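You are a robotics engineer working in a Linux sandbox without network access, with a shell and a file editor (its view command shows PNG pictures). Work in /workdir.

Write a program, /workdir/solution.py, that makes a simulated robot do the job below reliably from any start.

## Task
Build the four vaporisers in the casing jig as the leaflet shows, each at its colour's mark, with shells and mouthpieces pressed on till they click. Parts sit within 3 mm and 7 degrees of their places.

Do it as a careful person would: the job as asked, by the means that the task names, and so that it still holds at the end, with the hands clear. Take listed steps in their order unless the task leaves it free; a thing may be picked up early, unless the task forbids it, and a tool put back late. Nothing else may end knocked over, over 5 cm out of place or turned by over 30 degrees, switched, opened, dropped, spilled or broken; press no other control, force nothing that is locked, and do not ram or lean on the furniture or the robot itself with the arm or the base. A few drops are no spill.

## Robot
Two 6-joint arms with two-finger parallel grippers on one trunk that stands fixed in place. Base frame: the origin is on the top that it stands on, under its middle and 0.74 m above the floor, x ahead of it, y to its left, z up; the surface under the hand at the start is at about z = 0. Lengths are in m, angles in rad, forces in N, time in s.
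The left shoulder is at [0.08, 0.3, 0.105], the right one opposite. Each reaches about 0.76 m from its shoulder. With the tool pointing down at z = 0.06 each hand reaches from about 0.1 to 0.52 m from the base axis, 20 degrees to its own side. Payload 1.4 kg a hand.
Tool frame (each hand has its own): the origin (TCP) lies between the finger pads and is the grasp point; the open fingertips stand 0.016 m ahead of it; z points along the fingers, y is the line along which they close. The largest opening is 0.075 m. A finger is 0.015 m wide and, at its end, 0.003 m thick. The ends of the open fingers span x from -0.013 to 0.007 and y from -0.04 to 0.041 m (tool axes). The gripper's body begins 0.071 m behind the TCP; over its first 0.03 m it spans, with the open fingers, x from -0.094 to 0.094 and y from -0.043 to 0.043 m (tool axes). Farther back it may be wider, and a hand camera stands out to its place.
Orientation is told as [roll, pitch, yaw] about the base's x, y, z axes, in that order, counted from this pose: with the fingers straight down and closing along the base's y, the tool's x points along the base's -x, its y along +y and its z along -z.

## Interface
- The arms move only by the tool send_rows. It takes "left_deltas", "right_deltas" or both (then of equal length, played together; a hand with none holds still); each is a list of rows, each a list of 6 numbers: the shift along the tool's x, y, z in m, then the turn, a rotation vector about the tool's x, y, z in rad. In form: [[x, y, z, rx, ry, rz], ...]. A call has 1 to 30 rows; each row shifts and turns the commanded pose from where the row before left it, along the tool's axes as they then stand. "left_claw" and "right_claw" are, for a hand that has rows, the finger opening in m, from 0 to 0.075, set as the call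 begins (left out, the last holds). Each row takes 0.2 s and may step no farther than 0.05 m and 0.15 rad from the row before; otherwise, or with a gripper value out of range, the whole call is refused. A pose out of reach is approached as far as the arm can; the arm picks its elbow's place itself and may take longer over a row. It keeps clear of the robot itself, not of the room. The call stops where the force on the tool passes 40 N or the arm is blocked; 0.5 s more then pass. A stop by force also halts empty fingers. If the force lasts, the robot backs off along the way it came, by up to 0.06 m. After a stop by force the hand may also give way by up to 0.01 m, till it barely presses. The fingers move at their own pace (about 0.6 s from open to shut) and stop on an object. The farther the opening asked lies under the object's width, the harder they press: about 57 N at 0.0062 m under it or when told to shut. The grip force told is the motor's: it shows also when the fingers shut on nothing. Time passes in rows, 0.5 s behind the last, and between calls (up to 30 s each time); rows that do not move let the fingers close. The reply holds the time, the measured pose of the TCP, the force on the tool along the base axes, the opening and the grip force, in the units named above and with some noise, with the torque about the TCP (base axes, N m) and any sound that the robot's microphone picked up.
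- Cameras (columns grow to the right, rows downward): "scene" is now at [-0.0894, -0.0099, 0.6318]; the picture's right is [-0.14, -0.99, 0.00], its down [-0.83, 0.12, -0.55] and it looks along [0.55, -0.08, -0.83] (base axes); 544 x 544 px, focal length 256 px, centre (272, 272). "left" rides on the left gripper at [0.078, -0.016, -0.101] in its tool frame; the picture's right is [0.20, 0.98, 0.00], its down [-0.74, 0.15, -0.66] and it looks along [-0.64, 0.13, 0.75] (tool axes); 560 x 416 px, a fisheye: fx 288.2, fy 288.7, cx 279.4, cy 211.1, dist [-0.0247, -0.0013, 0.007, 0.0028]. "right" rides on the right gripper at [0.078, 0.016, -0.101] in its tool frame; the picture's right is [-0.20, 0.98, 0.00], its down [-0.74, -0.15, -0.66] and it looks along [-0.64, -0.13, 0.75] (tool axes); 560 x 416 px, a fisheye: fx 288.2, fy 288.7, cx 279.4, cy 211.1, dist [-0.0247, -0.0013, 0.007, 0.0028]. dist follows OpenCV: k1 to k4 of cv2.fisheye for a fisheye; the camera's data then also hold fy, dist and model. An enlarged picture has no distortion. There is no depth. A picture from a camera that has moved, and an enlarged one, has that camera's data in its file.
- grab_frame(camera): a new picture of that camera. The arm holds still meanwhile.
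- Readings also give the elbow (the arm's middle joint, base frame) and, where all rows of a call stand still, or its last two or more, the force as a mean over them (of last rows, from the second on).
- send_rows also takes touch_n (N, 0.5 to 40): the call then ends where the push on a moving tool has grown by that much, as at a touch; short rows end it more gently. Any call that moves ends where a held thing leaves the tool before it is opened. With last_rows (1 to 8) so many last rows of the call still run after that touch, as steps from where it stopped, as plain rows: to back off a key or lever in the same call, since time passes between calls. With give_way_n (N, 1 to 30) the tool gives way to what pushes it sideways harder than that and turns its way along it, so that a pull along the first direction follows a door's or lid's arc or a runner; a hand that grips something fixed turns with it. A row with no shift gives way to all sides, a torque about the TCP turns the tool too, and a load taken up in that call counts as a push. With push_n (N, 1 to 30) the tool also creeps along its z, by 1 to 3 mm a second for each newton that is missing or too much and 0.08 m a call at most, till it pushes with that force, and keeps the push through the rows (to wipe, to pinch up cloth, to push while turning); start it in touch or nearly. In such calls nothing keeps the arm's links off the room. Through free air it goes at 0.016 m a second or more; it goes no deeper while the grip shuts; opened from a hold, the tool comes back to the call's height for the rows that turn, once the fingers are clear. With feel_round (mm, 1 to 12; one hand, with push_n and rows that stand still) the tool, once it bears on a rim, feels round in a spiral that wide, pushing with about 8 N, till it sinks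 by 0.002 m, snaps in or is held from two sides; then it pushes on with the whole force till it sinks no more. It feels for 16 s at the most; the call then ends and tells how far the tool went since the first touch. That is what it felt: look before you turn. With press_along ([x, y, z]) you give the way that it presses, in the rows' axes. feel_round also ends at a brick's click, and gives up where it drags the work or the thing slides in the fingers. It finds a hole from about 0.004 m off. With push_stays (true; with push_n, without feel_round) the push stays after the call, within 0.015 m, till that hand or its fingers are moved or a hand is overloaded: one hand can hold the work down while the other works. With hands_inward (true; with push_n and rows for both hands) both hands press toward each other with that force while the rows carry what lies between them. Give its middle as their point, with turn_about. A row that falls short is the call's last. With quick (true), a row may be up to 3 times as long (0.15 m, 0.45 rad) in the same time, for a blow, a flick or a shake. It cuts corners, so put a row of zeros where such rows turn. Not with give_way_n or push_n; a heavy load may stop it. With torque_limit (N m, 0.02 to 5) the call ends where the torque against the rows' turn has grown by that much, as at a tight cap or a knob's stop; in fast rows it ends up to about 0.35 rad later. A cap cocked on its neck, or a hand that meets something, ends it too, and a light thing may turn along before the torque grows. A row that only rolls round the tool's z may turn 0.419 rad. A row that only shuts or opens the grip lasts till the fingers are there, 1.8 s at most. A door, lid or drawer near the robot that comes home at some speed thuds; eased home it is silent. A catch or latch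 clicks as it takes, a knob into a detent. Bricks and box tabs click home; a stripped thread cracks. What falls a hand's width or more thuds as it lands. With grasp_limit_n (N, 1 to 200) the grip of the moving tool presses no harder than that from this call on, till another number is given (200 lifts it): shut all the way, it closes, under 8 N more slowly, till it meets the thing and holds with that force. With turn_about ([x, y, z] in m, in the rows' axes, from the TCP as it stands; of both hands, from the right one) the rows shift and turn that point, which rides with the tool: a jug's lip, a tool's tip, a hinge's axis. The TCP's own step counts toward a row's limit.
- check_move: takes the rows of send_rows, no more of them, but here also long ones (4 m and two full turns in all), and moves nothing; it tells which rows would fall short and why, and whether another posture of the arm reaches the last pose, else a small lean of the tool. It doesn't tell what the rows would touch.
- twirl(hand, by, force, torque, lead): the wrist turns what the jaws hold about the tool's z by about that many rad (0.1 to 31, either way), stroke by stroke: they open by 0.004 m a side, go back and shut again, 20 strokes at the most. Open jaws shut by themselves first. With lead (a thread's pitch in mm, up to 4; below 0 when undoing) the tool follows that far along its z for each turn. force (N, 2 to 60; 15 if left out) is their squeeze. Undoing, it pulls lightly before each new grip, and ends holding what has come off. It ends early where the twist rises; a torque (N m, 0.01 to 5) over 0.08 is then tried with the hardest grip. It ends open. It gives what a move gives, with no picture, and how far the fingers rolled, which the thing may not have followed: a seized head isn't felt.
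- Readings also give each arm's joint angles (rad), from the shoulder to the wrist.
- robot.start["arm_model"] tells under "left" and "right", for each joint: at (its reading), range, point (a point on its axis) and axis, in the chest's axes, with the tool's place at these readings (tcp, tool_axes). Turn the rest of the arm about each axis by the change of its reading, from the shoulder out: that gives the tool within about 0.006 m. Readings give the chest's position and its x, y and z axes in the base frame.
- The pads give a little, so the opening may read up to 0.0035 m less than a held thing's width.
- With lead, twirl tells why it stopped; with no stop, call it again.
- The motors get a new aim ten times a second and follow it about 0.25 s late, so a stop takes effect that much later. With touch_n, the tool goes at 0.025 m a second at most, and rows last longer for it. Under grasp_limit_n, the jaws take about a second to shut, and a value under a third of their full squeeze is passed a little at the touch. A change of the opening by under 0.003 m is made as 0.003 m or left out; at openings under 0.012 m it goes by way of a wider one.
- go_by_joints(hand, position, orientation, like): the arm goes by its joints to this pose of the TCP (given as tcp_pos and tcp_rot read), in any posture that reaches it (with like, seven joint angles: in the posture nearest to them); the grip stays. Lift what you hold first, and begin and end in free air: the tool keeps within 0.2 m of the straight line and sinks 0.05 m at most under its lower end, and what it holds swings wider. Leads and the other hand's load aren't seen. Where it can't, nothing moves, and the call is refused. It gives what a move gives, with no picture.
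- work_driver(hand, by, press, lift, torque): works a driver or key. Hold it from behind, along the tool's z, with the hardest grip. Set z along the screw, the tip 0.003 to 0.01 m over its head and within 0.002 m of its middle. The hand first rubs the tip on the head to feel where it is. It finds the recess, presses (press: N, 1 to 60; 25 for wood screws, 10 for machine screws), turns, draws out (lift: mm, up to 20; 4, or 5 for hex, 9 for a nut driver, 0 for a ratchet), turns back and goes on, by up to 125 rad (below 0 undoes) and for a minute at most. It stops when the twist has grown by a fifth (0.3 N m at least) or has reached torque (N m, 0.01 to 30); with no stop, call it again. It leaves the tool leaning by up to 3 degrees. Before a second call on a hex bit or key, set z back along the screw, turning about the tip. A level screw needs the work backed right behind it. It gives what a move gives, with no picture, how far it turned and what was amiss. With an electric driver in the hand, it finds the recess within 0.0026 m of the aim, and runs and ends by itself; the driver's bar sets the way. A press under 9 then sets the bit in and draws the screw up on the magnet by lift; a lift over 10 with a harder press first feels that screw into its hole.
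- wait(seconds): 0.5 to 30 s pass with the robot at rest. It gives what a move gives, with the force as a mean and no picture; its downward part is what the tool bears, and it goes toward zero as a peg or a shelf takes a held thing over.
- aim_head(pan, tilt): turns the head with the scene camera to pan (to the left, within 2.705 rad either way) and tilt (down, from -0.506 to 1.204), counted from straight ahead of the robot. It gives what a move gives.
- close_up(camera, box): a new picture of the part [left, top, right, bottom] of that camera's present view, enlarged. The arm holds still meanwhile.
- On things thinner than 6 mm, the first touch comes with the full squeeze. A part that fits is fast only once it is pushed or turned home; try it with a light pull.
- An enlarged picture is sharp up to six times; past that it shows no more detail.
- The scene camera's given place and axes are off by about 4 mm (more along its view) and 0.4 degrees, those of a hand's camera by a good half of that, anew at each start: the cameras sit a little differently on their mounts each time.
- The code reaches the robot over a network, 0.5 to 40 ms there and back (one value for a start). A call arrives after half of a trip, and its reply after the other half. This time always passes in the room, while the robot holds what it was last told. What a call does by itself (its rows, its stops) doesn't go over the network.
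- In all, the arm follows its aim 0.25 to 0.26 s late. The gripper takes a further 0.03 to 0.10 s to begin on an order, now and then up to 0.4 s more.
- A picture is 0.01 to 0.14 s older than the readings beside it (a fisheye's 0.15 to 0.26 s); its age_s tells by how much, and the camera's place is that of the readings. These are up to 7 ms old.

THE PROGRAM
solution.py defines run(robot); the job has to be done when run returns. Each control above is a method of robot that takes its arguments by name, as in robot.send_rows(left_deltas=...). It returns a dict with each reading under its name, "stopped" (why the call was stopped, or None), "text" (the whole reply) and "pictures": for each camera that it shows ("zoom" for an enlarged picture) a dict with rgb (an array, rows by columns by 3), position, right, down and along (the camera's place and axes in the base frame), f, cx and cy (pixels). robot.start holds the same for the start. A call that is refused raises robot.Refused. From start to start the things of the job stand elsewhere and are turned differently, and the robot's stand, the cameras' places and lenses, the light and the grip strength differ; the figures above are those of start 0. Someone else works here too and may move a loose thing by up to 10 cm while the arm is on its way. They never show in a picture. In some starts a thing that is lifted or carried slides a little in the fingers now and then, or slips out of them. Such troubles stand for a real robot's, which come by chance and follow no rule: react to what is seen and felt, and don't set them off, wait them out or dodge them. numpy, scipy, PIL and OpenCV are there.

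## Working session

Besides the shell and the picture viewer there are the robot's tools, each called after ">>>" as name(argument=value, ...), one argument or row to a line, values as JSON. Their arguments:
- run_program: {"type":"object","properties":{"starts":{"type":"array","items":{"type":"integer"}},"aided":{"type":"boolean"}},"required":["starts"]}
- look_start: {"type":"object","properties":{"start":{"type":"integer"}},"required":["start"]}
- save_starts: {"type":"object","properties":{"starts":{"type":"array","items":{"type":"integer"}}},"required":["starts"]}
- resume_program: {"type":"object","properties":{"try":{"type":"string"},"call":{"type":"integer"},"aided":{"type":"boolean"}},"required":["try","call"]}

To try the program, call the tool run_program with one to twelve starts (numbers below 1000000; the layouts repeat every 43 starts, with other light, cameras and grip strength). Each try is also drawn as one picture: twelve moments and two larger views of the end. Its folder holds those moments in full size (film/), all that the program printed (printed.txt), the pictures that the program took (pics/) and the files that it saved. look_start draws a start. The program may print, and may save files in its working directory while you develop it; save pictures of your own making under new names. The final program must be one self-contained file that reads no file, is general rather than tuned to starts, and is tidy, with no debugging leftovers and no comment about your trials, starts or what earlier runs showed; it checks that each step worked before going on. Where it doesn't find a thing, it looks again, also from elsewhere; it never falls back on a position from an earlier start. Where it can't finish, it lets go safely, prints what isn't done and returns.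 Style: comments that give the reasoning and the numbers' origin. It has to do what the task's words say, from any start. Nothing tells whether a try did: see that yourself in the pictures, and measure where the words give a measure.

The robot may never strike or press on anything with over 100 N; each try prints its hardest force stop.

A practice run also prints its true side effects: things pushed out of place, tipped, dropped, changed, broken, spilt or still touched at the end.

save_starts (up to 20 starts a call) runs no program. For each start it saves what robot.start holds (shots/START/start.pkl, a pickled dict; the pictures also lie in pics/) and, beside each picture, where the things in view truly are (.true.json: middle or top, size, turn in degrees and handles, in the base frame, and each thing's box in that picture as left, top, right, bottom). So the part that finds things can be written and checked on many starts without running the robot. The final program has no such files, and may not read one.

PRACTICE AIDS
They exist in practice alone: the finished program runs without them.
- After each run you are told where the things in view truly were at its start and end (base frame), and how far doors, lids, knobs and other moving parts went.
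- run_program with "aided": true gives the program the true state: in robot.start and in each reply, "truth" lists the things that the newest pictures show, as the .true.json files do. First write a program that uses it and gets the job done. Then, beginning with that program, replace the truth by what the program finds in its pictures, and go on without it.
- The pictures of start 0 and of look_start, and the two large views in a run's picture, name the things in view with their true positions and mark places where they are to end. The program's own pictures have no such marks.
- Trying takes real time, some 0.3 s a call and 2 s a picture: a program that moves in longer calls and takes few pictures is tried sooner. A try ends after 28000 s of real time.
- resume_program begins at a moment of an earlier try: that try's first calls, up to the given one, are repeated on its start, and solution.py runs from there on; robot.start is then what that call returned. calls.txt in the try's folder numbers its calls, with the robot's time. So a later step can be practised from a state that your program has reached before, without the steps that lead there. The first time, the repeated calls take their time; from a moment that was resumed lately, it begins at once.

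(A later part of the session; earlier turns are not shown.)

View /tmp/m.png

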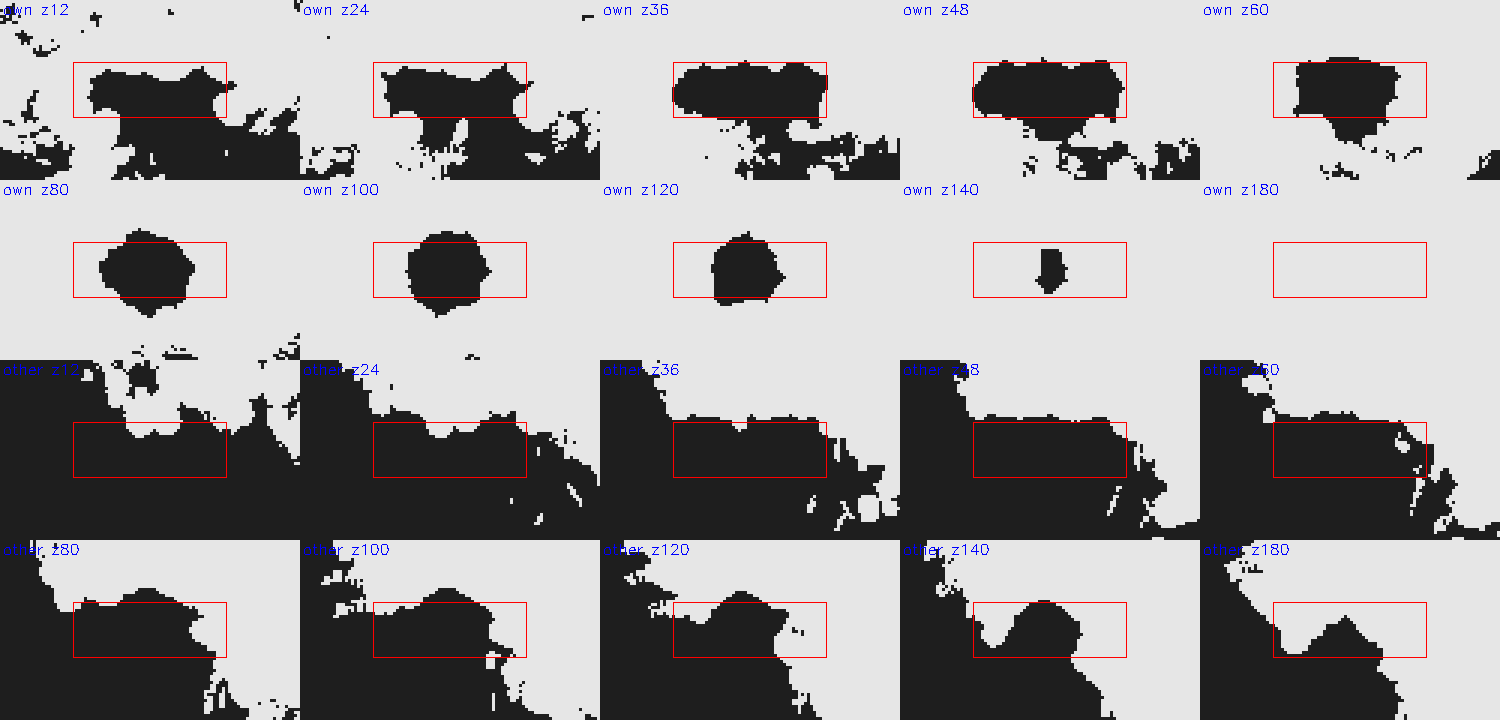

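```bash
cd /workdir; wc -l src/*.py; cat src/a_geom.py src/c_parts.py
```

```text
   113 src/a_geom.py
   103 src/b_shape.py
   186 src/c_parts.py
   271 src/d_view.py
   109 src/devlog.py
   296 src/e_find.py
   379 src/f_arm.py
   427 src/g_plan.py
   315 src/h_bench.py
   395 src/i_hands.py
   165 src/j_job.py
  2759 total
import functools
import itertools
import re

import cv2
import numpy as np
from scipy.sparse.csgraph import dijkstra
from scipy.spatial import ConvexHull
from scipy.spatial.distance import cdist
from scipy.spatial.transform import Rotation
import devlog as dev  # DEV

# ---------------------------------------------------------------------------
# Geometry. Poses are 4x4 matrices; lengths in m, angles in rad.
# ---------------------------------------------------------------------------
MM = 0.001
DEG = np.pi / 180
UP = np.array([0.0, 0.0, 1.0])
DOWN = np.diag([-1.0, 1.0, -1.0])  # the tool's axes at roll = pitch = yaw = 0


def norm(v):
    return float(np.sqrt(np.dot(v, v)))


def unit(v):
    return v / (np.linalg.norm(v, axis=-1, keepdims=True) + 1e-12)


def wrap(angle, period=2 * np.pi):
    return (angle + period / 2) % period - period / 2


def skew(v):
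    return np.array([[0, -v[2], v[1]], [v[2], 0, -v[0]], [-v[1], v[0], 0]])


def rot(v):
    """Rotation matrix of a rotation vector."""
    return cv2.Rodrigues(np.array(v, float))[0]


def rotvec(R):
    return Rotation.from_matrix(R).as_rotvec()


def rx(a):
    c, s = np.cos(a), np.sin(a)
    return np.array([[1, 0, 0], [0, c, -s], [0, s, c]])


def ry(a):
    c, s = np.cos(a), np.sin(a)
    return np.array([[c, 0, s], [0, 1, 0], [-s, 0, c]])


def rz(a):
    c, s = np.cos(a), np.sin(a)
    return np.array([[c, -s, 0], [s, c, 0], [0, 0, 1]])


def pose(R=None, p=(0, 0, 0)):
    T = np.eye(4)
    if R is not None:
        T[:3, :3] = R
    T[:3, 3] = p
    return T


HALF_TURN = pose(rz(np.pi))


def shift(x=0.0, y=0.0, z=0.0):
    return pose(None, (x, y, z))


def inv(T):
    return pose(T[:3, :3].T, -T[:3, :3].T @ T[:3, 3])


def apply(T, P):
    return np.asarray(P) @ T[:3, :3].T + T[:3, 3]


def nudge(T, d):
    """T shifted by d[:3] and turned about its own origin by d[3:], both in the outer axes."""
    return pose(rot(d[3:]) @ T[:3, :3], T[:3, 3] + d[:3])


def gap(A, B):
    """The nudge that takes pose A to pose B."""
    return np.r_[B[:3, 3] - A[:3, 3], rotvec(B[:3, :3] @ A[:3, :3].T)]


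def within(A, B, point, distance, degrees):
    """Whether two poses of a thing agree, at a point of it."""
    d = gap(A @ shift(*point), B @ shift(*point))
    return norm(d[:3]) < distance and norm(d[3:]) < degrees * DEG


def turn6(R):
    """R as it acts on a nudge."""
    return np.kron(np.eye(2), R)


def spread(shifts, turns, R=None):
    """Covariance of a nudge from its deviations in mm and degrees, along the axes R."""
    S = np.diag(np.r_[np.ones(3) * shifts * MM, np.ones(3) * turns * DEG] ** 2)
    return S if R is None else turn6(R) @ S @ turn6(R).T


def ramp(x, lo, hi):
    return np.clip((x - lo) / (hi - lo), 0, 1)
from b_shape import *  # DEV

# ---------------------------------------------------------------------------
# The things of the job. Sizes are in mm, measured from their outlines in enlarged pictures.
# A part's origin is the middle of its underside as built, z up, x along its length.
# ---------------------------------------------------------------------------
BODY = (38, 24, 9)  # length, width and corner radius of cap, shell and mouthpiece
BORE = (33.9, 19.8, 7)  # the shell's inside
SPIGOT = (33.6, 19.5, 6.7)  # what cap and mouthpiece push into the shell
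BOSS = (16, 9.6, 2.9)  # on top of the seal
LENGTH, BAND = 73.2, 64.5  # of the shell, and the middle of its white band


def inset(outline, by):
    return tuple(size - k * by for size, k in zip(outline, (2, 2, 1)))


def cap_shape(paint):
    return Shape([Piece(paint, ring(0, *inset(BODY, 0.7)), ring(0.6, *BODY), ring(9.9, *BODY)),
                  Piece(paint, ring(9.9, *SPIGOT), ring(15.9, *SPIGOT), ring(17.4, *inset(SPIGOT, 1))),
                  hollow(paint, 17.4, 29, 14, 1.8, deep=1.4)])


def shell_shape(paint):
    return Shape([block(paint, 0, BAND - 2.6, *BODY), block(WHITE, BAND - 2.6, BAND + 2.6, *BODY),
                  block(paint, BAND + 2.6, LENGTH, *BODY),
                  hollow(paint, LENGTH, *BORE, deep=0.8), hollow(paint, 0, *BORE, facing=-1, deep=0.8)])


@functools.lru_cache
def open_shell(paint):
    """The shell as a tube, through whose mouth the seal can be seen."""
    rings = [ring(z, *outline)[np.arange(28) % 7 % 2 == 0] for z in (0, LENGTH) for outline in (BODY, BORE)]
    return Shape([Piece(paint, *(r[[k - 1, k]] for r in rings), rough=True) for k in range(16)], spacing=1)


def mouthpiece_shape(paint):
    root, tip = (23.6, 11.1, 5), (22.8, 10.5, 5)
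    return Shape([Piece(paint, ring(0, *inset(SPIGOT, 1.1)), ring(1.1, *SPIGOT), ring(5, *SPIGOT)),
                  Piece(paint, ring(5, *BODY), ring(12.7, *BODY), ring(19.3, *root)),
                  Piece(paint, ring(19.3, *root), ring(30.1, *tip), ring(31.5, *inset(tip, 1.4))),
                  hollow(paint, 0, 26, 13, 4, facing=-1), hollow(BLACK, 31.5, 8.1, 2.8, 1.3)])


def core_shape(_):
    """Battery towards -x, circuit board towards +x, pad and pin on top. The cell between
    battery and pad mirrors whatever is near, so it has no paint."""
    pad, battery = (31.5, 18.4, 8), (21.3, 13.1, 1.6)
    return Shape([Piece(WHITE, ring(38, *pad), ring(69.6, *pad), ring(70.5, *inset(pad, 0.9))),
                  Piece(BLUE, ring(3.4, *inset(battery, 1), x=-1.7), ring(4.4, *battery, x=-1.7),
                        ring(20.5, *battery, x=-1.7), ring(21.5, *inset(battery, 1), x=-1.7)),
                  filler(21.5, 38, 21.8, 13, 6, x=-1.1), block(BLACK, 0, 38, 1, 12.1, x=12.2),
                  block(WHITE, 70.5, 80, 2.3, 2.3, 1.1), hollow(WHITE, 70.5, 9.2, 9.2, 4.5)])


def seal_shape(_):
    return Shape([block(WHITE, 0, 2.9, 32.2, 18.4, 6.8),
                  Piece(WHITE, ring(2.9, *BOSS), ring(13.1, *BOSS), ring(13.6, *inset(BOSS, 0.5))),
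                  hollow(BLACK, 13.6, 3.4, 3.4, 1.65)], spacing=1.5 * MM)


@functools.lru_cache
def squeezed_seal(axis, width):
    """A seal that is gripped by its boss gives all over, by as much as the boss does."""
    scale = np.where(np.arange(3) == axis, min(width / MM / BOSS[axis], 1), 1)
    return Shape([piece.scaled(scale) for piece in seal_shape(WHITE).pieces], spacing=1.5 * MM)


PITCH = 62  # from nest to nest
PLATE = 6  # the jig's top
NEST = 5.9  # a nest's rim over the plate


def jig_shape():
    """x runs from the red to the purple nest, y away from the marks; z = 0 is the bench.
    The plate's sides mirror the mat, so only its top has edges."""
    pieces = [block(WHITE, PLATE - 0.1, PLATE, 263.2, 71.5, y=-6.05), filler(0, PLATE - 0.1, 263.2, 71.5, y=-6.05)]
    for k, colour in enumerate(COLOURS):
        x = (k - 1.5) * PITCH
        pieces += [block(BLACK, PLATE, PLATE + NEST, 52.1, 38.05, 4.3, x=x),
                   filler(PLATE + NEST, PLATE + NEST + 0.05, 41, 27, 10, x=x),
                   block(colour, PLATE - 0.1, PLATE + 0.05, 36, 12.9, x=x, y=-30.5)]
    return Shape(pieces, spacing=3 * MM)


JIG = jig_shape()

# Sections through a finger: z, x from, x to, inner and outer face counted from the opening.
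FINGER = [(16, -7.2, 5.5, -0.1, 2.8), (-11.1, -30.9, 5.2, 0.85, 7.9), (-46, -62.3, 4.9, 3.0, 22.8),
          (-56, -94, 4.9, 3.5, 26), (-75, -94, 4.9, 3.5, 26)]


def fingers_shape(opening):
    """The gripper as its own camera sees it, in the tool's frame."""
    pieces = [filler(-100, -71, 112, 90, x=-38)]
    for side in (1, -1):
        cuts = [np.array([(x, side * (opening / MM / 2 + y), z) for x in (x0, x1) for y in (y0, y1)]) * MM
                for z, x0, x1, y0, y1 in FINGER]
        pieces += [Piece(BLACK, *cuts[:2]), Piece(BLACK, *cuts[1:3]), Piece(MIXED, *cuts[2:], rough=True)]
    shape = Shape(pieces); shape.opening = float(opening); return shape  # DEV
    return Shape(pieces)


RACK = Shape([block(BLACK, 0, 4, 244, 40)]
             + [block(BLACK, 4, 20, 42, 28, 3, x=(k - 1.5) * PITCH) for k in range(4)], spacing=3 * MM)
LEAFLET = Shape([Piece(WHITE, ring(0, 424, 190, y=95), ring(258, 424, 4, y=152))], spacing=6 * MM)
LID_HANDLE = block(BLUE, 90, 111.3, 15.3, 55.2, 4)
LID = Shape([LID_HANDLE, filler(0, 92, 118, 200)], spacing=6 * MM)
POLE_FOOT = Shape([block(MIXED, 0, 45, 110, 110, 54)], spacing=1)
ARM_FOOT = Shape([block(MIXED, 0, 135, 72, 72, 30, x=4)], spacing=1)
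UPPER_ARM = Shape([block(MIXED, 10, 300, 80, 80, 15)], spacing=1)
ARM_PLATE = Shape([block(BLACK, 0, 3, 72, 204)], spacing=1)


class Kind:
    """A kind of part; heights are in mm, angles in degrees.

    level: the height of its underside over the jig's plate when it is built in.
    rise: how far over that it clears what it goes onto; lips: the heights at which it can catch on an edge.
    rests: the ways it may be found, as (turn from upright, how usual).
    lies: those in which it may be laid down, as (turn, cost); tips_back: tilts from which it falls upright.
    lean: the most that the tool may lean to build it in; lever: how far beside it the wrist may then be.
    drop: it may be let fall from so far over its place. squeeze: the grip, in N.
    """

    def __init__(self, name, build, level, rise, lips, rests, lies, tips_back=(), lean=31, lever=30, drop=0,
                 squeeze=200, clicks=False):
        self.name, self.level, self.rise, self.lips = name, level * MM, rise * MM, np.array(lips) * MM
        self.coloured, self.symmetric = build not in (core_shape, seal_shape), build is not core_shape
        self.shapes = {paint: build(paint) for paint in (COLOURS if self.coloured else [WHITE])}
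        self.centre = next(iter(self.shapes.values())).centre
        self.rests = [(np.eye(3), 1.0)] + rests
        # (turn at rest, tilt at which it is let go, cost)
        self.ways_down = [(np.eye(3), 0.0, 0.3 * (not self.symmetric))] + [(R, 0.0, cost) for R, cost in lies] \
            + [(np.eye(3), sign * tilt * DEG, tilt / 20) for tilt in tips_back for sign in (1, -1)]
        self.lean, self.lever, self.drop = lean * DEG, lever * MM, drop * MM
        self.squeeze, self.clicks = squeeze, clicks


def sides(turn, degrees, weight):
    return [(turn(sign * degrees * DEG), weight) for sign in (1, -1)]


CAP = Kind("end cap", cap_shape, 0, NEST, [NEST], [(rx(np.pi), 0.5), (rx(90 * DEG), 0.4)],
           sides(rx, 90, 2), tips_back=(15, 30), lean=50, lever=150, drop=4.5)
CORE = Kind("core", core_shape, 3, 14.4, [14.4], sides(rx, 86, 1) + sides(rx, 69, 0.9) + sides(ry, 86, 0.8)
            + sides(ry, 67, 0.9), sides(rx, 86, 0), lean=60, lever=100)
SHELL = Kind("shell", shell_shape, 10, 73, [63.5, 7.4], [(rx(90 * DEG), 1), (ry(90 * DEG), 0.5), (rx(np.pi), 0.6)],
             sides(rx, 90, 0), clicks=True)
SEAL = Kind("top seal", seal_shape, 73.5, 9.7, [9.7], [(rx(np.pi), 0.4), (rx(110 * DEG), 0.5)],
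            sides(rx, 110, 2), tips_back=(15, 30), lever=150, drop=4.5, squeeze=10)
MOUTHPIECE = Kind("mouthpiece", mouthpiece_shape, 78.2, 8.9, [5], [(rx(111 * DEG), 1), (rx(np.pi), 0.4)],
                  sides(rx, 111, 0), tips_back=(12, 24), clicks=True)
STEPS = (CAP, CORE, SHELL, SEAL, MOUTHPIECE)  # the leaflet's order


class Thing:
    """Something on the bench, at pose T."""

    def __init__(self, name, shape, T):
        self.name, self.shape, self.T = name, shape, T

    @property
    def middle(self):
        return apply(self.T, self.shape.centre)


class Part(Thing):
    """A part of the job. T is None while it is not known where it is."""

    def __init__(self, kind, colour):
        self.kind, self.paint = kind, colour if kind.coloured else WHITE
        super().__init__(f"{COLOURS[colour]} {kind.name}" if kind.coloured else kind.name, kind.shapes[self.paint], None)
        self.doubt = None  # the covariance of T
        self.last_seen = None  # where it was when it was lost
        self.unseen = 1.0  # for each cell of the bench, the odds that it was overlooked there since then
        self.failed = []  # the (arm, grip) pairs that went wrong
        self.clicked = False

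    def lose(self, where=None):
        self.last_seen, self.T, self.unseen = self.middle if where is None else where, None, 1.0


def new_parts():
    return [Part(kind, colour) for kind in STEPS for colour in COLOURS]
```

```bash
cd /workdir; cat src/g_plan.py
```

```text
from f_arm import *  # DEV


# ---------------------------------------------------------------------------
# Planning: the robot as balls, routes between postures, and the choice of grips.
# ---------------------------------------------------------------------------
def finger_balls():
    """Balls (x, y, z, radius) that fill one finger; y counts from the opening."""
    sections, balls = np.array(FINGER[::-1], float).T, []
    for z, count in ((14.5, 4), (11, 5), (6, 5), (0, 5), (-8, 5), (-18, 5), (-30, 5), (-43, 5), (-58, 6)):
        x0, x1, y0, y1 = (np.interp(z, sections[0], column) for column in sections[1:])
        r = (y1 - y0) / 2
        balls += [(x, y0 + r, z, r) for x in np.linspace(x0 + r, x1 - r, count)]
    # The corners that meet the bench first when the hand leans.
    return np.array(balls + [(-8.4, 1.4, 15, 1), (6, 1.4, 15, 1), (6, 2, 8, 1.5), (-89, 12, -57, 7)]) * MM


FINGER_BALLS = finger_balls()
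# The gripper's body and motor, and the camera on its strut (y as for the right hand).
BODY_BALLS = np.array([(x, y, -88, 22) for x in (-77, -45, -13) for y in (-28, 0, 28)]
                      + [(-44, 0, -120, 40), (20, 4, -118, 20), (52, 10, -112, 18), (81, 16, -107, 20)]) * MM
# Link, and a ball in its frame: the upper arm first, then elbow, forearm and wrist.
LINK_BALLS = [(1, (0, 0, z), 46) for z in (70, 135, 200)] + [(2, (0, 0, 0), 56), (2, (-55, 0, 20), 50)] \
    + [(2, (-60, 0, z), 46) for z in (90, 165)] + [(3, (0, 0, 0), 50), (3, (-40, 0, 70), 45), (4, (0, 0, 10), 45)]
# The head's pole leans back from its foot between the arms.
POLE_BALLS = np.array([(5 - 0.28 * z, 0, z, 40) for z in range(30, 620, 45)] + [(-100, 0, 650, 90)]) * MM
FAR = 40 * MM  # more room than this counts as free


def hand_balls(opening, side):
    """The hand's balls in the tool's frame, for one opening or a stack of them."""
    finger = FINGER_BALLS + np.asarray(opening)[..., None, None] / 2 * [0, 1, 0, 0]
    body = np.broadcast_to(BODY_BALLS * [1, -side, 1, 1], finger.shape[:-2] + BODY_BALLS.shape)
    return np.concatenate([finger, finger * [1, -1, 1, 1], body], -2)


def placed(T, balls):
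    """Balls moved by stacks of poses."""
    P = balls[..., :3] @ np.swapaxes(T[..., :3, :3], -1, -2) + T[..., None, :3, 3]
    return np.concatenate([P, np.broadcast_to(balls[..., 3:], P.shape[:-1] + (1,))], -1)


def arm_balls(arm, Q, hand):
    frames = link_frames(arm.foot, Q)
    links = [placed(frames[link], np.array([[*at, r]]) * MM) for link, at, r in LINK_BALLS]
    return np.concatenate(links + [placed(frames[-1], hand)], -2)


def foot_balls(arm):
    return placed(arm.foot, np.array([(0, 0, -75, 50), (0, 0, -40, 50), (15, 0, 0, 55)]) * MM)


def room_among(things, balls):
    """How far each ball is from the nearest thing, up to FAR."""
    flat = balls.reshape(-1, 4)
    P, r = np.ascontiguousarray(flat[:, :3]), flat[:, 3]
    room = np.full(len(P), FAR)
    if len(P) and things:
        reach = cdist([t.middle for t in things], P) - r
        for thing, distance in zip(things, reach):
            near = np.flatnonzero(distance < thing.shape.radius + FAR)
            if len(near):
                distance = thing.shape.distance(apply(inv(thing.T), P[near])) - r[near]
                room[near] = np.minimum(room[near], distance)
    return room.reshape(balls.shape[:-1])


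class Space:
    """What one arm has to keep clear of while the other is parked."""

    def __init__(self, arm, other, things, floor=0.0):
        self.arm, self.things, self.floor = arm, list(things), floor
        parked = arm_balls(other, PARKED, BODY_BALLS)
        self.robot = np.vstack([POLE_BALLS, foot_balls(other), parked])

    def rooms(self, Q, opening, load=None):
        """For each posture, the room to things and the room over the bench.

        `load` is the held shape with its pose in the tool's frame.
        """
        hand = hand_balls(opening, self.arm.side)
        if load is not None:
            points = apply(load[1], load[0].points[::len(load[0].points) // 70])
            hand = np.vstack([hand, np.c_[points, np.full(len(points), MM)]])
        balls = arm_balls(self.arm, Q, hand)
        flat, n = balls.reshape(-1, 4), len(LINK_BALLS)
        apart = (cdist(flat[:, :3], self.robot[:, :3]) - self.robot[:, 3]).min(1) - flat[:, 3]
        own = np.concatenate([np.broadcast_to(foot_balls(self.arm), Q.shape[:-1] + (3, 4)), balls[..., :3, :]], -2)
        tip = balls[..., n - 3:, None, :]
        fold = np.linalg.norm(tip[..., :3] - own[..., None, :, :3], axis=-1) - tip[..., 3] - own[..., None, :, 3]
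        # The robot's own guard against meeting itself steps in at between -5 and 13 mm between these balls.
        body = np.minimum(apart.reshape(balls.shape[:-1]).min(-1), fold.min((-1, -2)))
        room = np.min([room_among(self.things, balls).min(-1), np.maximum(body - 12 * MM, (body + 8 * MM) / 3),
                       self.arm.from_barred(Q) / 2], axis=0)
        return room, (balls[..., n - 7:, 2] - balls[..., n - 7:, 3]).min(-1) - self.floor

    def room(self, Q, opening, load=None):
        return np.minimum(*self.rooms(Q, opening, load))

    def route(self, start, goal, opening, load, rng):
        """Postures, one per row, from start to goal; the rows are short where room is scarce."""
        ends = np.array([start, goal])
        end_room = np.maximum(self.room(ends, opening, load), MM)
        raised = joints_for(self.arm.foot, np.array([shift(z=z) @ T for T in link_frames(self.arm.foot, ends)[-1]
                                                     for z in (0.02, 0.045, 0.08, 0.13)]))
        edges = {}

        def edge(a, b):
            key = a.tobytes() + b.tobytes()
            if key not in edges:
                Q = np.linspace(a, b, 2 + int(norm((b - a) * REACH) / (12 * MM)))
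                edges[key] = Q, self.room(Q, opening, load)
            return edges[key]

        # Corners are cut and the arm trails by some mm, so 25 mm is asked for, less near the ends.
        for care, count in ((1, 30), (1, 70), (0.6, 70), (0.3, 120)):
            share = rng.choice([0, 1, *rng.random(3)], (4 * count, 1))
            picks = start + share * (goal - start) + [0, -0.2, -0.15, 0, 0, 0] \
                + rng.normal(size=(4 * count, 6)) * 0.3 * rng.random((4 * count, 1)) ** 0.5 * count / 50
            picks = np.vstack([raised, picks, PARKED])
            picks = picks[np.isfinite(self.arm.strain(picks))]
            nodes = np.vstack([ends, picks[self.room(picks, opening, load) > 0.7 * care * end_room.min()][:count]])
            length = cdist(nodes * REACH, nodes * REACH) + 0.04
            for _ in range(3 * count):
                total, before = dijkstra(length, indices=1, return_predecessors=True)
                if np.isinf(total[0]):
                    break
                stops = [0]
                while stops[-1] != 1:
                    stops.append(before[stops[-1]])
                for i, j in zip(stops, stops[1:]):
                    Q, room = edge(nodes[i], nodes[j])
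                    away = cdist(Q * REACH, ends * REACH)
                    need = care * np.minimum((0.7 * end_room + 0.25 * away).min(1), 25 * MM)
                    if ((room < need) & (away.min(1) > 8 * MM)).any():
                        length[i, j] = length[j, i] = np.inf
                        break
                else:
                    legs = [edge(nodes[i], nodes[j]) for i, j in zip(stops, stops[1:])]
                    return self.timed(np.vstack([leg[0] for leg in legs]), np.concatenate([leg[1] for leg in legs]))
        raise Trouble(f"no free way for the {self.arm.hand} arm")

    def timed(self, Q, room):
        """A densely sampled way as rows, each within the interface's limits."""
        T = link_frames(self.arm.foot, Q)[-1]
        turn = Rotation.from_matrix(np.swapaxes(T[:-1, :3, :3], 1, 2) @ T[1:, :3, :3]).magnitude()
        rows = np.max([np.linalg.norm(np.diff(T[:, :3, 3], axis=0), axis=1) / 0.046, turn / 0.14,
                       np.linalg.norm(np.diff(Q, axis=0) * REACH, axis=1)
                       / np.clip(1.6 * room[1:], 14 * MM, 64 * MM)], axis=0)
        clock = np.r_[0, np.cumsum(rows + 1e-9)]
        ticks = np.linspace(0, clock[-1], int(np.ceil(clock[-1])) + 1)[1:]
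        return np.array([np.interp(ticks, clock, q) for q in Q.T]).T

    def vantages(self, point, distances, rng, count=2500):
        """Free postures from which the hand's camera sees the point beyond the fingers. Near an arm's
        foot there are few; then a flatter, farther view will do, with the point off the picture's middle."""
        arm, found = self.arm, np.zeros((0, 6))
        for bold in (0, 0.5, 1, 1, 1):
            sight = -unit(rng.normal(size=(count, 3)) * [1, 1, 0] * (0.5 + 0.4 * bold) + UP)
            right = unit(np.cross(sight, rng.normal(size=(count, 3))))
            C = np.zeros((count, 4, 4)) + np.eye(4)
            # The fingers fill the picture's lower half, so the point is kept some 18 degrees above its middle.
            turns = (rng.uniform(-1, 1, (count, 3)) * [10, 30, 0] * bold - [18, 0, 0]) * DEG
            C[:, :3, :3] = np.stack([right, np.cross(sight, right), sight], -1) @ Rotation.from_rotvec(turns).as_matrix()
            C[:, :3, 3] = point - sight * rng.uniform(distances[0], distances[1] + 0.1 * bold, (count, 1))
            Q = joints_for(arm.foot, C @ inv(arm.mount))
            keep = np.flatnonzero(arm.strain(Q) < 0.3 + 0.6 * bold)[:200]
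            Q, eye = Q[keep], C[keep, :3, 3]
            ray = point + np.linspace(0.2, 0.9, 12)[:, None, None] * (eye - point)
            clear = room_among(self.things, np.dstack([ray, np.zeros(ray.shape[:2])])).min(0) > 10 * MM
            robot = np.vstack([foot_balls(arm), self.robot])
            clear &= (np.linalg.norm(ray[:, :, None] - robot[:, :3], axis=-1) > robot[:, 3] - 10 * MM).all((0, 2))
            if clear.any():
                found = np.vstack([found, Q[clear][self.room(Q[clear], arm.opening) > 22 * MM]])
            if len(found) >= 12:
                break
        return found


TIP = FINGER[0][0] * MM  # the fingertips, ahead of the TCP
BACK = 32 * MM  # from this far back the hand looks at a part, and so far it withdraws
LIFT = 25 * MM
HOVER = 14 * MM  # over what a part goes onto, the hand first looks from this height
SPARES = ((7 * MM, 0.0), (4 * MM, 0.25), (2.2 * MM, 0.9))  # room between finger and part, and its cost


class Grips:
    """Ways to hold a part: poses G of the tool in the part's frame, the widths between the jaws,
    the heights in the part that they close on, and what each costs."""

    def __init__(self, G, width, height, cost):
        self.G, self.width, self.height, self.cost = G, width, height, cost
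        self.lean = np.arccos(np.clip(-G[:, 2, 2], -1, 1))
        self.family = np.unique(G[:, :3, :3].round(3).reshape(-1, 9) + 0.0, axis=0, return_inverse=True)[1].ravel()
        self.balls = placed(G, hand_balls(width, 1))

    def plus(self, G, width):
        """These and, last, a grip that a hand has now but that cannot be taken anew."""
        return Grips(np.r_[self.G, [G]], np.r_[self.width, width], np.r_[self.height, 0], np.r_[self.cost, np.inf])


@functools.lru_cache
def grips_of(kind, slants=(0,)):
    """A hold is (axis that the fingers close along, width, heights of its middle, cost, bites),
    a bite being how far the tips pass that middle. The tool may come from any side about the axis.
    With a slant, in degrees about the part's z, they close on its rounded corners instead."""
    holds = {CAP: [(1, 24, [7.5], -0.4, [0.5]), (0, 38, [7.5], 0, [0.5]),
                   (1, 19.5, [14.5], 1.4, [1, 0]), (0, 33.7, [14.5], 1.8, [1, 0])],
             CORE: [(1, 18.4, [57, 63], 0, [8, 4, 1.5]), (0, 31.6, [57, 63], 0.4, [8, 4, 1.5])],
             SHELL: [(1, 24, [60, 48, 36], 0, [7, 3]), (0, 38, [60, 66, 48, 36], 0.4, [7, 3])],
             SEAL: [(1, 9.6, [10.5], 0, [4, 2, 0.5]), (0, 16, [10.5], 0.4, [4, 2, 0.5])],
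             MOUTHPIECE: [(1, 10.4, [26.8], 0, [4, 2]), (0, 23, [24.5], 1.2, [4, 2]),
                          (0, 38, [9], 0.3, [6, 4, 2]), (1, 24, [9], 0.5, [2, 0.5])]}
    found, shape = [], next(iter(kind.shapes.values()))
    for (axis, width, heights, cost, bites), slant in itertools.product(holds[kind], slants):
        if slant and axis:
            continue
        width, cost = width + bool(slant), cost + bool(slant)
        for height, bite, angle, flip in itertools.product(heights, bites, np.arange(-180, 180, 6) * DEG, (1, -1)):
            y = flip * rz(slant * DEG)[:, axis]
            z = -rot(y * angle) @ UP
            G = pose(np.array([np.cross(y, z), y, z]).T, height * MM * UP + (bite * MM - TIP) * z)
            # Fingers that go 1 mm too deep must still not meet a wider piece of the part.
            balls = placed(G @ shift(z=MM), hand_balls((width + 0.8) * MM, 1))
            if (shape.distance(balls[:, :3]) > balls[:, 3]).all():
                shallow = 0.8 * (max(bites) - bite) / max(max(bites) - min(bites), 1)
                found.append((G, width * MM, height * MM, cost + shallow + 0.02 * abs(height - heights[0])))
    return Grips(*(np.array(column) for column in zip(*found)))


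class Move:
    """One carry: which arm takes the part with which grip, and in which pose it lets it go.

    `rest` is the pose that the part then settles in on the bench, None if it is built in.
    """

    def __init__(self, cost=np.inf, planner=None, arm=None, grip=0, target=None, release=0.0, rest=None):
        self.cost, self.arm, self.target, self.rest = cost, arm, target, rest
        self.begun = False  # the part stands on its seat already, and is not to be lifted
        if planner:
            self.part, grips = planner.part, planner.grips
            self.G, self.width, self.height = grips.G[grip], grips.width[grip], grips.height[grip]
            self.opening, self.release = self.width + 2 * planner.picks[arm][1][grip], self.width + 2 * release


def cheapest(moves):
    return min(moves, key=lambda move: move.cost, default=Move())


class Planner:
    """Chooses grips and, where one grip will not do, places to set the part down between them.

    Costs come as one number for each grip, inf where that grip cannot be had.
    """

    REGRIP = 1.5  # the cost of setting a part down and taking it again

    def __init__(self, arms, things, part, zone, width=0.0):
        """`width` is that of the grip, where a hand already holds the part."""
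        self.arms, self.part, self.zone, self.grips = arms, part, zone, grips_of(part.kind)
        self.holder = next((arm for arm in arms if arm.held is part), None)
        if self.holder:
            self.grips = self.grips.plus(inv(self.holder.in_hand), width)
        self.things = [t for t in things if t is not part]
        self.jig = next(t for t in things if t.shape is JIG)
        self.spaces = {arm: Space(arm, other, self.things) for arm, other in zip(arms, arms[::-1])}
        self.picks = self.ways_to_pick()
        if not self.can_pick():  # it may lie along a wall, or crosswise at the end of an arm's reach
            self.grips = grips_of(part.kind, (0, -15, 15))
            self.picks = self.ways_to_pick()

    def above_bench(self, T):
        balls = self.grips.balls
        return (balls[..., :3] @ T[2, :3] + T[2, 3] - balls[..., 3]).min(-1) > 1.2 * MM

    def rate(self, arm, T, wanted=True, rise=LIFT):
        """The cost of each wanted grip on the part at T, and the spare opening that it has there."""
        cost, spare = np.full(len(self.grips.G), np.inf), np.zeros(len(self.grips.G))
        index = np.flatnonzero(wanted & self.above_bench(T))
        tool = T @ self.grips.G[index]
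        stops = [tool, tool @ shift(z=-BACK / 3), tool @ shift(z=-BACK), shift(z=rise / 2) @ tool, shift(z=rise) @ tool]
        Q = joints_for(arm.foot, np.array(stops))
        strain = arm.strain(Q).max(0)
        again = np.isfinite(strain)
        for extra, price in SPARES:
            index, Q, strain = index[again], Q[:, again], strain[again]
            if len(index) == 0:
                break
            room, floor = (r.min(0) for r in self.spaces[arm].rooms(Q, self.grips.width[index] + 2 * extra))
            now = price + strain + 2 * ramp(-room, -7 * MM, -MM) ** 2 + 0.5 * ramp(-floor, -3 * MM, -MM)
            better = (room > 1.2 * MM) & (floor > MM) & (now < cost[index])
            cost[index[better]], spare[index[better]] = now[better], extra
            again = (room < 7 * MM) & (room > -8 * MM)
        return cost, spare

    def ways_to_pick(self):
        """For each arm, the cost of each grip on the part as it is, and the spare opening for it."""
        picks, G = {}, self.grips.G
        for arm in self.arms:
            if self.holder:
                picks[arm] = np.where(np.isinf(self.grips.cost) & (arm is self.holder), 0, np.inf), np.zeros(len(G))
                continue
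            cost, spare = self.rate(arm, self.part.T)
            for failed in (grip for hand, grip in self.part.failed if hand is arm):
                cost += 1.5 * ramp((G[:, :3, :3] * failed[:3, :3]).sum((1, 2)), 2.6, 3)  # like it within 37 degrees
            picks[arm] = cost + self.grips.cost, spare
        return picks

    def can_pick(self):
        return any(np.isfinite(cost).any() for cost, _ in self.picks.values())

    def builds(self, seats):
        """(arm, seat, costs, spares) for each arm and each way round that the part may sit."""
        kind, builds = self.part.kind, []
        for arm, T in itertools.product(self.arms, seats):
            cost, spare = self.rate(arm, shift(z=kind.drop) @ T, self.grips.lean < kind.lean, kind.rise + HOVER)
            # The wrist is soft: a push goes straight down only if the wrist stands over the part.
            wrist = levers(link_frames(arm.foot, joints_for(arm.foot, T @ self.grips.G)), T[:3, 3])[:, 3:, 2]
            builds.append((arm, T, cost + np.nan_to_num(wrist ** 2).sum(1) / kind.lever ** 2, spare))
        return builds

    def spots(self):
        """Free places on the bench, the roomiest first, with what each costs."""
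        xy = np.stack(np.meshgrid(np.arange(0.1, 0.48, 0.015), np.arange(-0.5, 0.5, 0.015)), -1).reshape(-1, 2)
        xy = xy[[self.zone((x, y, 0), 40 * MM) for x, y in xy]]
        room = room_among(self.things, np.c_[xy, np.full(len(xy), 5 * MM), np.full(len(xy), 28 * MM)])
        chosen = []
        for i in np.argsort(-room, kind="stable")[:(room > 0).sum()]:
            if np.linalg.norm(xy[chosen] - xy[i], axis=1).min(initial=1) > 0.05:
                chosen.append(i)
        # Short carries are the safer ones.
        way = sum(np.linalg.norm(xy[chosen] - t.middle[:2], axis=1) for t in (self.part, self.jig))
        return xy[chosen], 0.6 * (1 - room[chosen] / FAR) + 0.7 * (way - norm((self.part.middle - self.jig.middle)[:2]))

    def places(self):
        """Poses to let the part go in, the poses that it then comes to rest in, and their costs."""
        kind, shape, found = self.part.kind, self.part.shape, []
        xy, prices = self.spots()
        for R, tilt, price in kind.ways_down:
            held, down = resting(shape, rx(tilt) @ R, np.zeros(2)), resting(shape, R, np.zeros(2))
            down[:2, 3] += (apply(held, shape.corners) - apply(down, shape.corners))[np.argmin(shape.corners @ held[2, :3]), :2] * [0, 1]
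            for (x, y), extra in zip(xy, prices):
                for yaw in np.arange(0, 360, 30) * DEG:
                    T = pose(rz(yaw), (x, y, 0))
                    found.append((T @ held, T @ down, price + extra))
        return [np.array(column) for column in zip(*found)]

    def table(self, arm, places):
        """The cost of each grip at each of many places, with no look at the things around.

        Grips that differ only by some millimetres along the part are reckoned as one.
        """
        table = np.full((len(places), len(self.grips.G)), np.inf, np.float32)
        tilts = np.round(places[:, 2, :3], 3)
        for tilt in np.unique(tilts, axis=0):
            rows = np.flatnonzero((tilts == tilt).all(1))
            usable = np.flatnonzero(self.above_bench(places[rows[0]]))
            _, first, same = np.unique(self.grips.family[usable], return_index=True, return_inverse=True)
            tool = places[rows, None] @ self.grips.G[usable[first]]
            strain = arm.strain(joints_for(arm.foot, np.array([tool, tool @ shift(z=-BACK)]))).max(0)
            table[np.ix_(rows, usable)] = strain[:, same]
        return table

    def by_way_of(self, builds=None, away_from=()):
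        """The best move to a free place, with what it costs to go on from there to the `builds`."""
        held, down, price = self.places
        price = price + self.REGRIP + sum(6 * ramp(-np.linalg.norm((down[:, :3, 3] - P)[:, :2], axis=1), -0.17, -0.1)
                                          for P in away_from)
        puts = {arm: self.table(arm, held) for arm in self.arms}
        onward, after = {}, 0.0
        if builds:
            takes = {arm: self.table(arm, down) + self.grips.cost for arm in self.arms}
            onward = {arm: np.min([cost for a, _, cost, _ in builds if a is arm], axis=0) for arm in self.arms}
            for further in (True, True, False):  # it may have to be set down twice more
                after = np.min([(takes[arm] + onward[arm]).min(1) for arm in self.arms], axis=0)
                if further:
                    onward = {arm: np.minimum(onward[arm], (puts[arm] + (price + after + 1)[:, None]).min(0))
                              for arm in self.arms}
        hoped = np.min([(puts[arm] + self.picks[arm][0]).min(1) for arm in self.arms], axis=0) + price + after
        best = Move()
        for tried in range(80):
            k = hoped.argmin()
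            if hoped[k] >= best.cost - 0.2 or (tried > 10 and np.isfinite(best.cost)):
                break
            rest = np.inf if builds else 0
            for arm, cost in onward.items():
                hope = takes[arm][k] + cost
                wanted = np.isfinite(hope) & (hope <= np.sort(hope)[50])
                rest = min(rest, (self.rate(arm, down[k], wanted)[0] + self.grips.cost + cost).min())
            for arm in self.arms if np.isfinite(rest) else ():
                cost = self.picks[arm][0]
                hope = puts[arm][k] + cost
                put, release = self.rate(arm, held[k], np.isfinite(hope) & (hope <= np.sort(hope)[50]))
                total = cost + put + price[k] + rest
                i = total.argmin()
                best = cheapest([best, Move(total[i], self, arm, i, held[k], release[i], down[k])])
            # What was wrong with this place is likely to be wrong with its neighbours, too.
            hoped += 0.15 * (np.linalg.norm(held[:, :3, 3] - held[k, :3, 3], axis=1) < 0.04)
            hoped[k] = np.inf
        return best

    def straight_in(self, builds):
        """The best move that builds the part in with one grip."""
        moves = []
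        for arm, T, cost, release in builds:
            total = self.picks[arm][0] + cost
            i = total.argmin()
            moves.append(Move(total[i], self, arm, i, T, release[i]))
        return cheapest(moves)

    def to_seat(self, seats):
        """The first move of the best way to build the part in; its cost is inf if there is none."""
        if not self.can_pick():
            return Move()
        builds = self.builds(seats)
        move = self.straight_in(builds)
        if move.cost > self.REGRIP + 1 and any(np.isfinite(cost).any() for _, _, cost, _ in builds):
            return cheapest([move, self.by_way_of(builds)])
        return move

    def aside(self, seats, away_from=()):
        """The best move to a free place; if it can be, one from which the part can be built in later."""
        if not self.can_pick():
            return Move()
        move = self.by_way_of(self.builds(seats), away_from)
        return move if np.isfinite(move.cost) else self.by_way_of(None, away_from)
```

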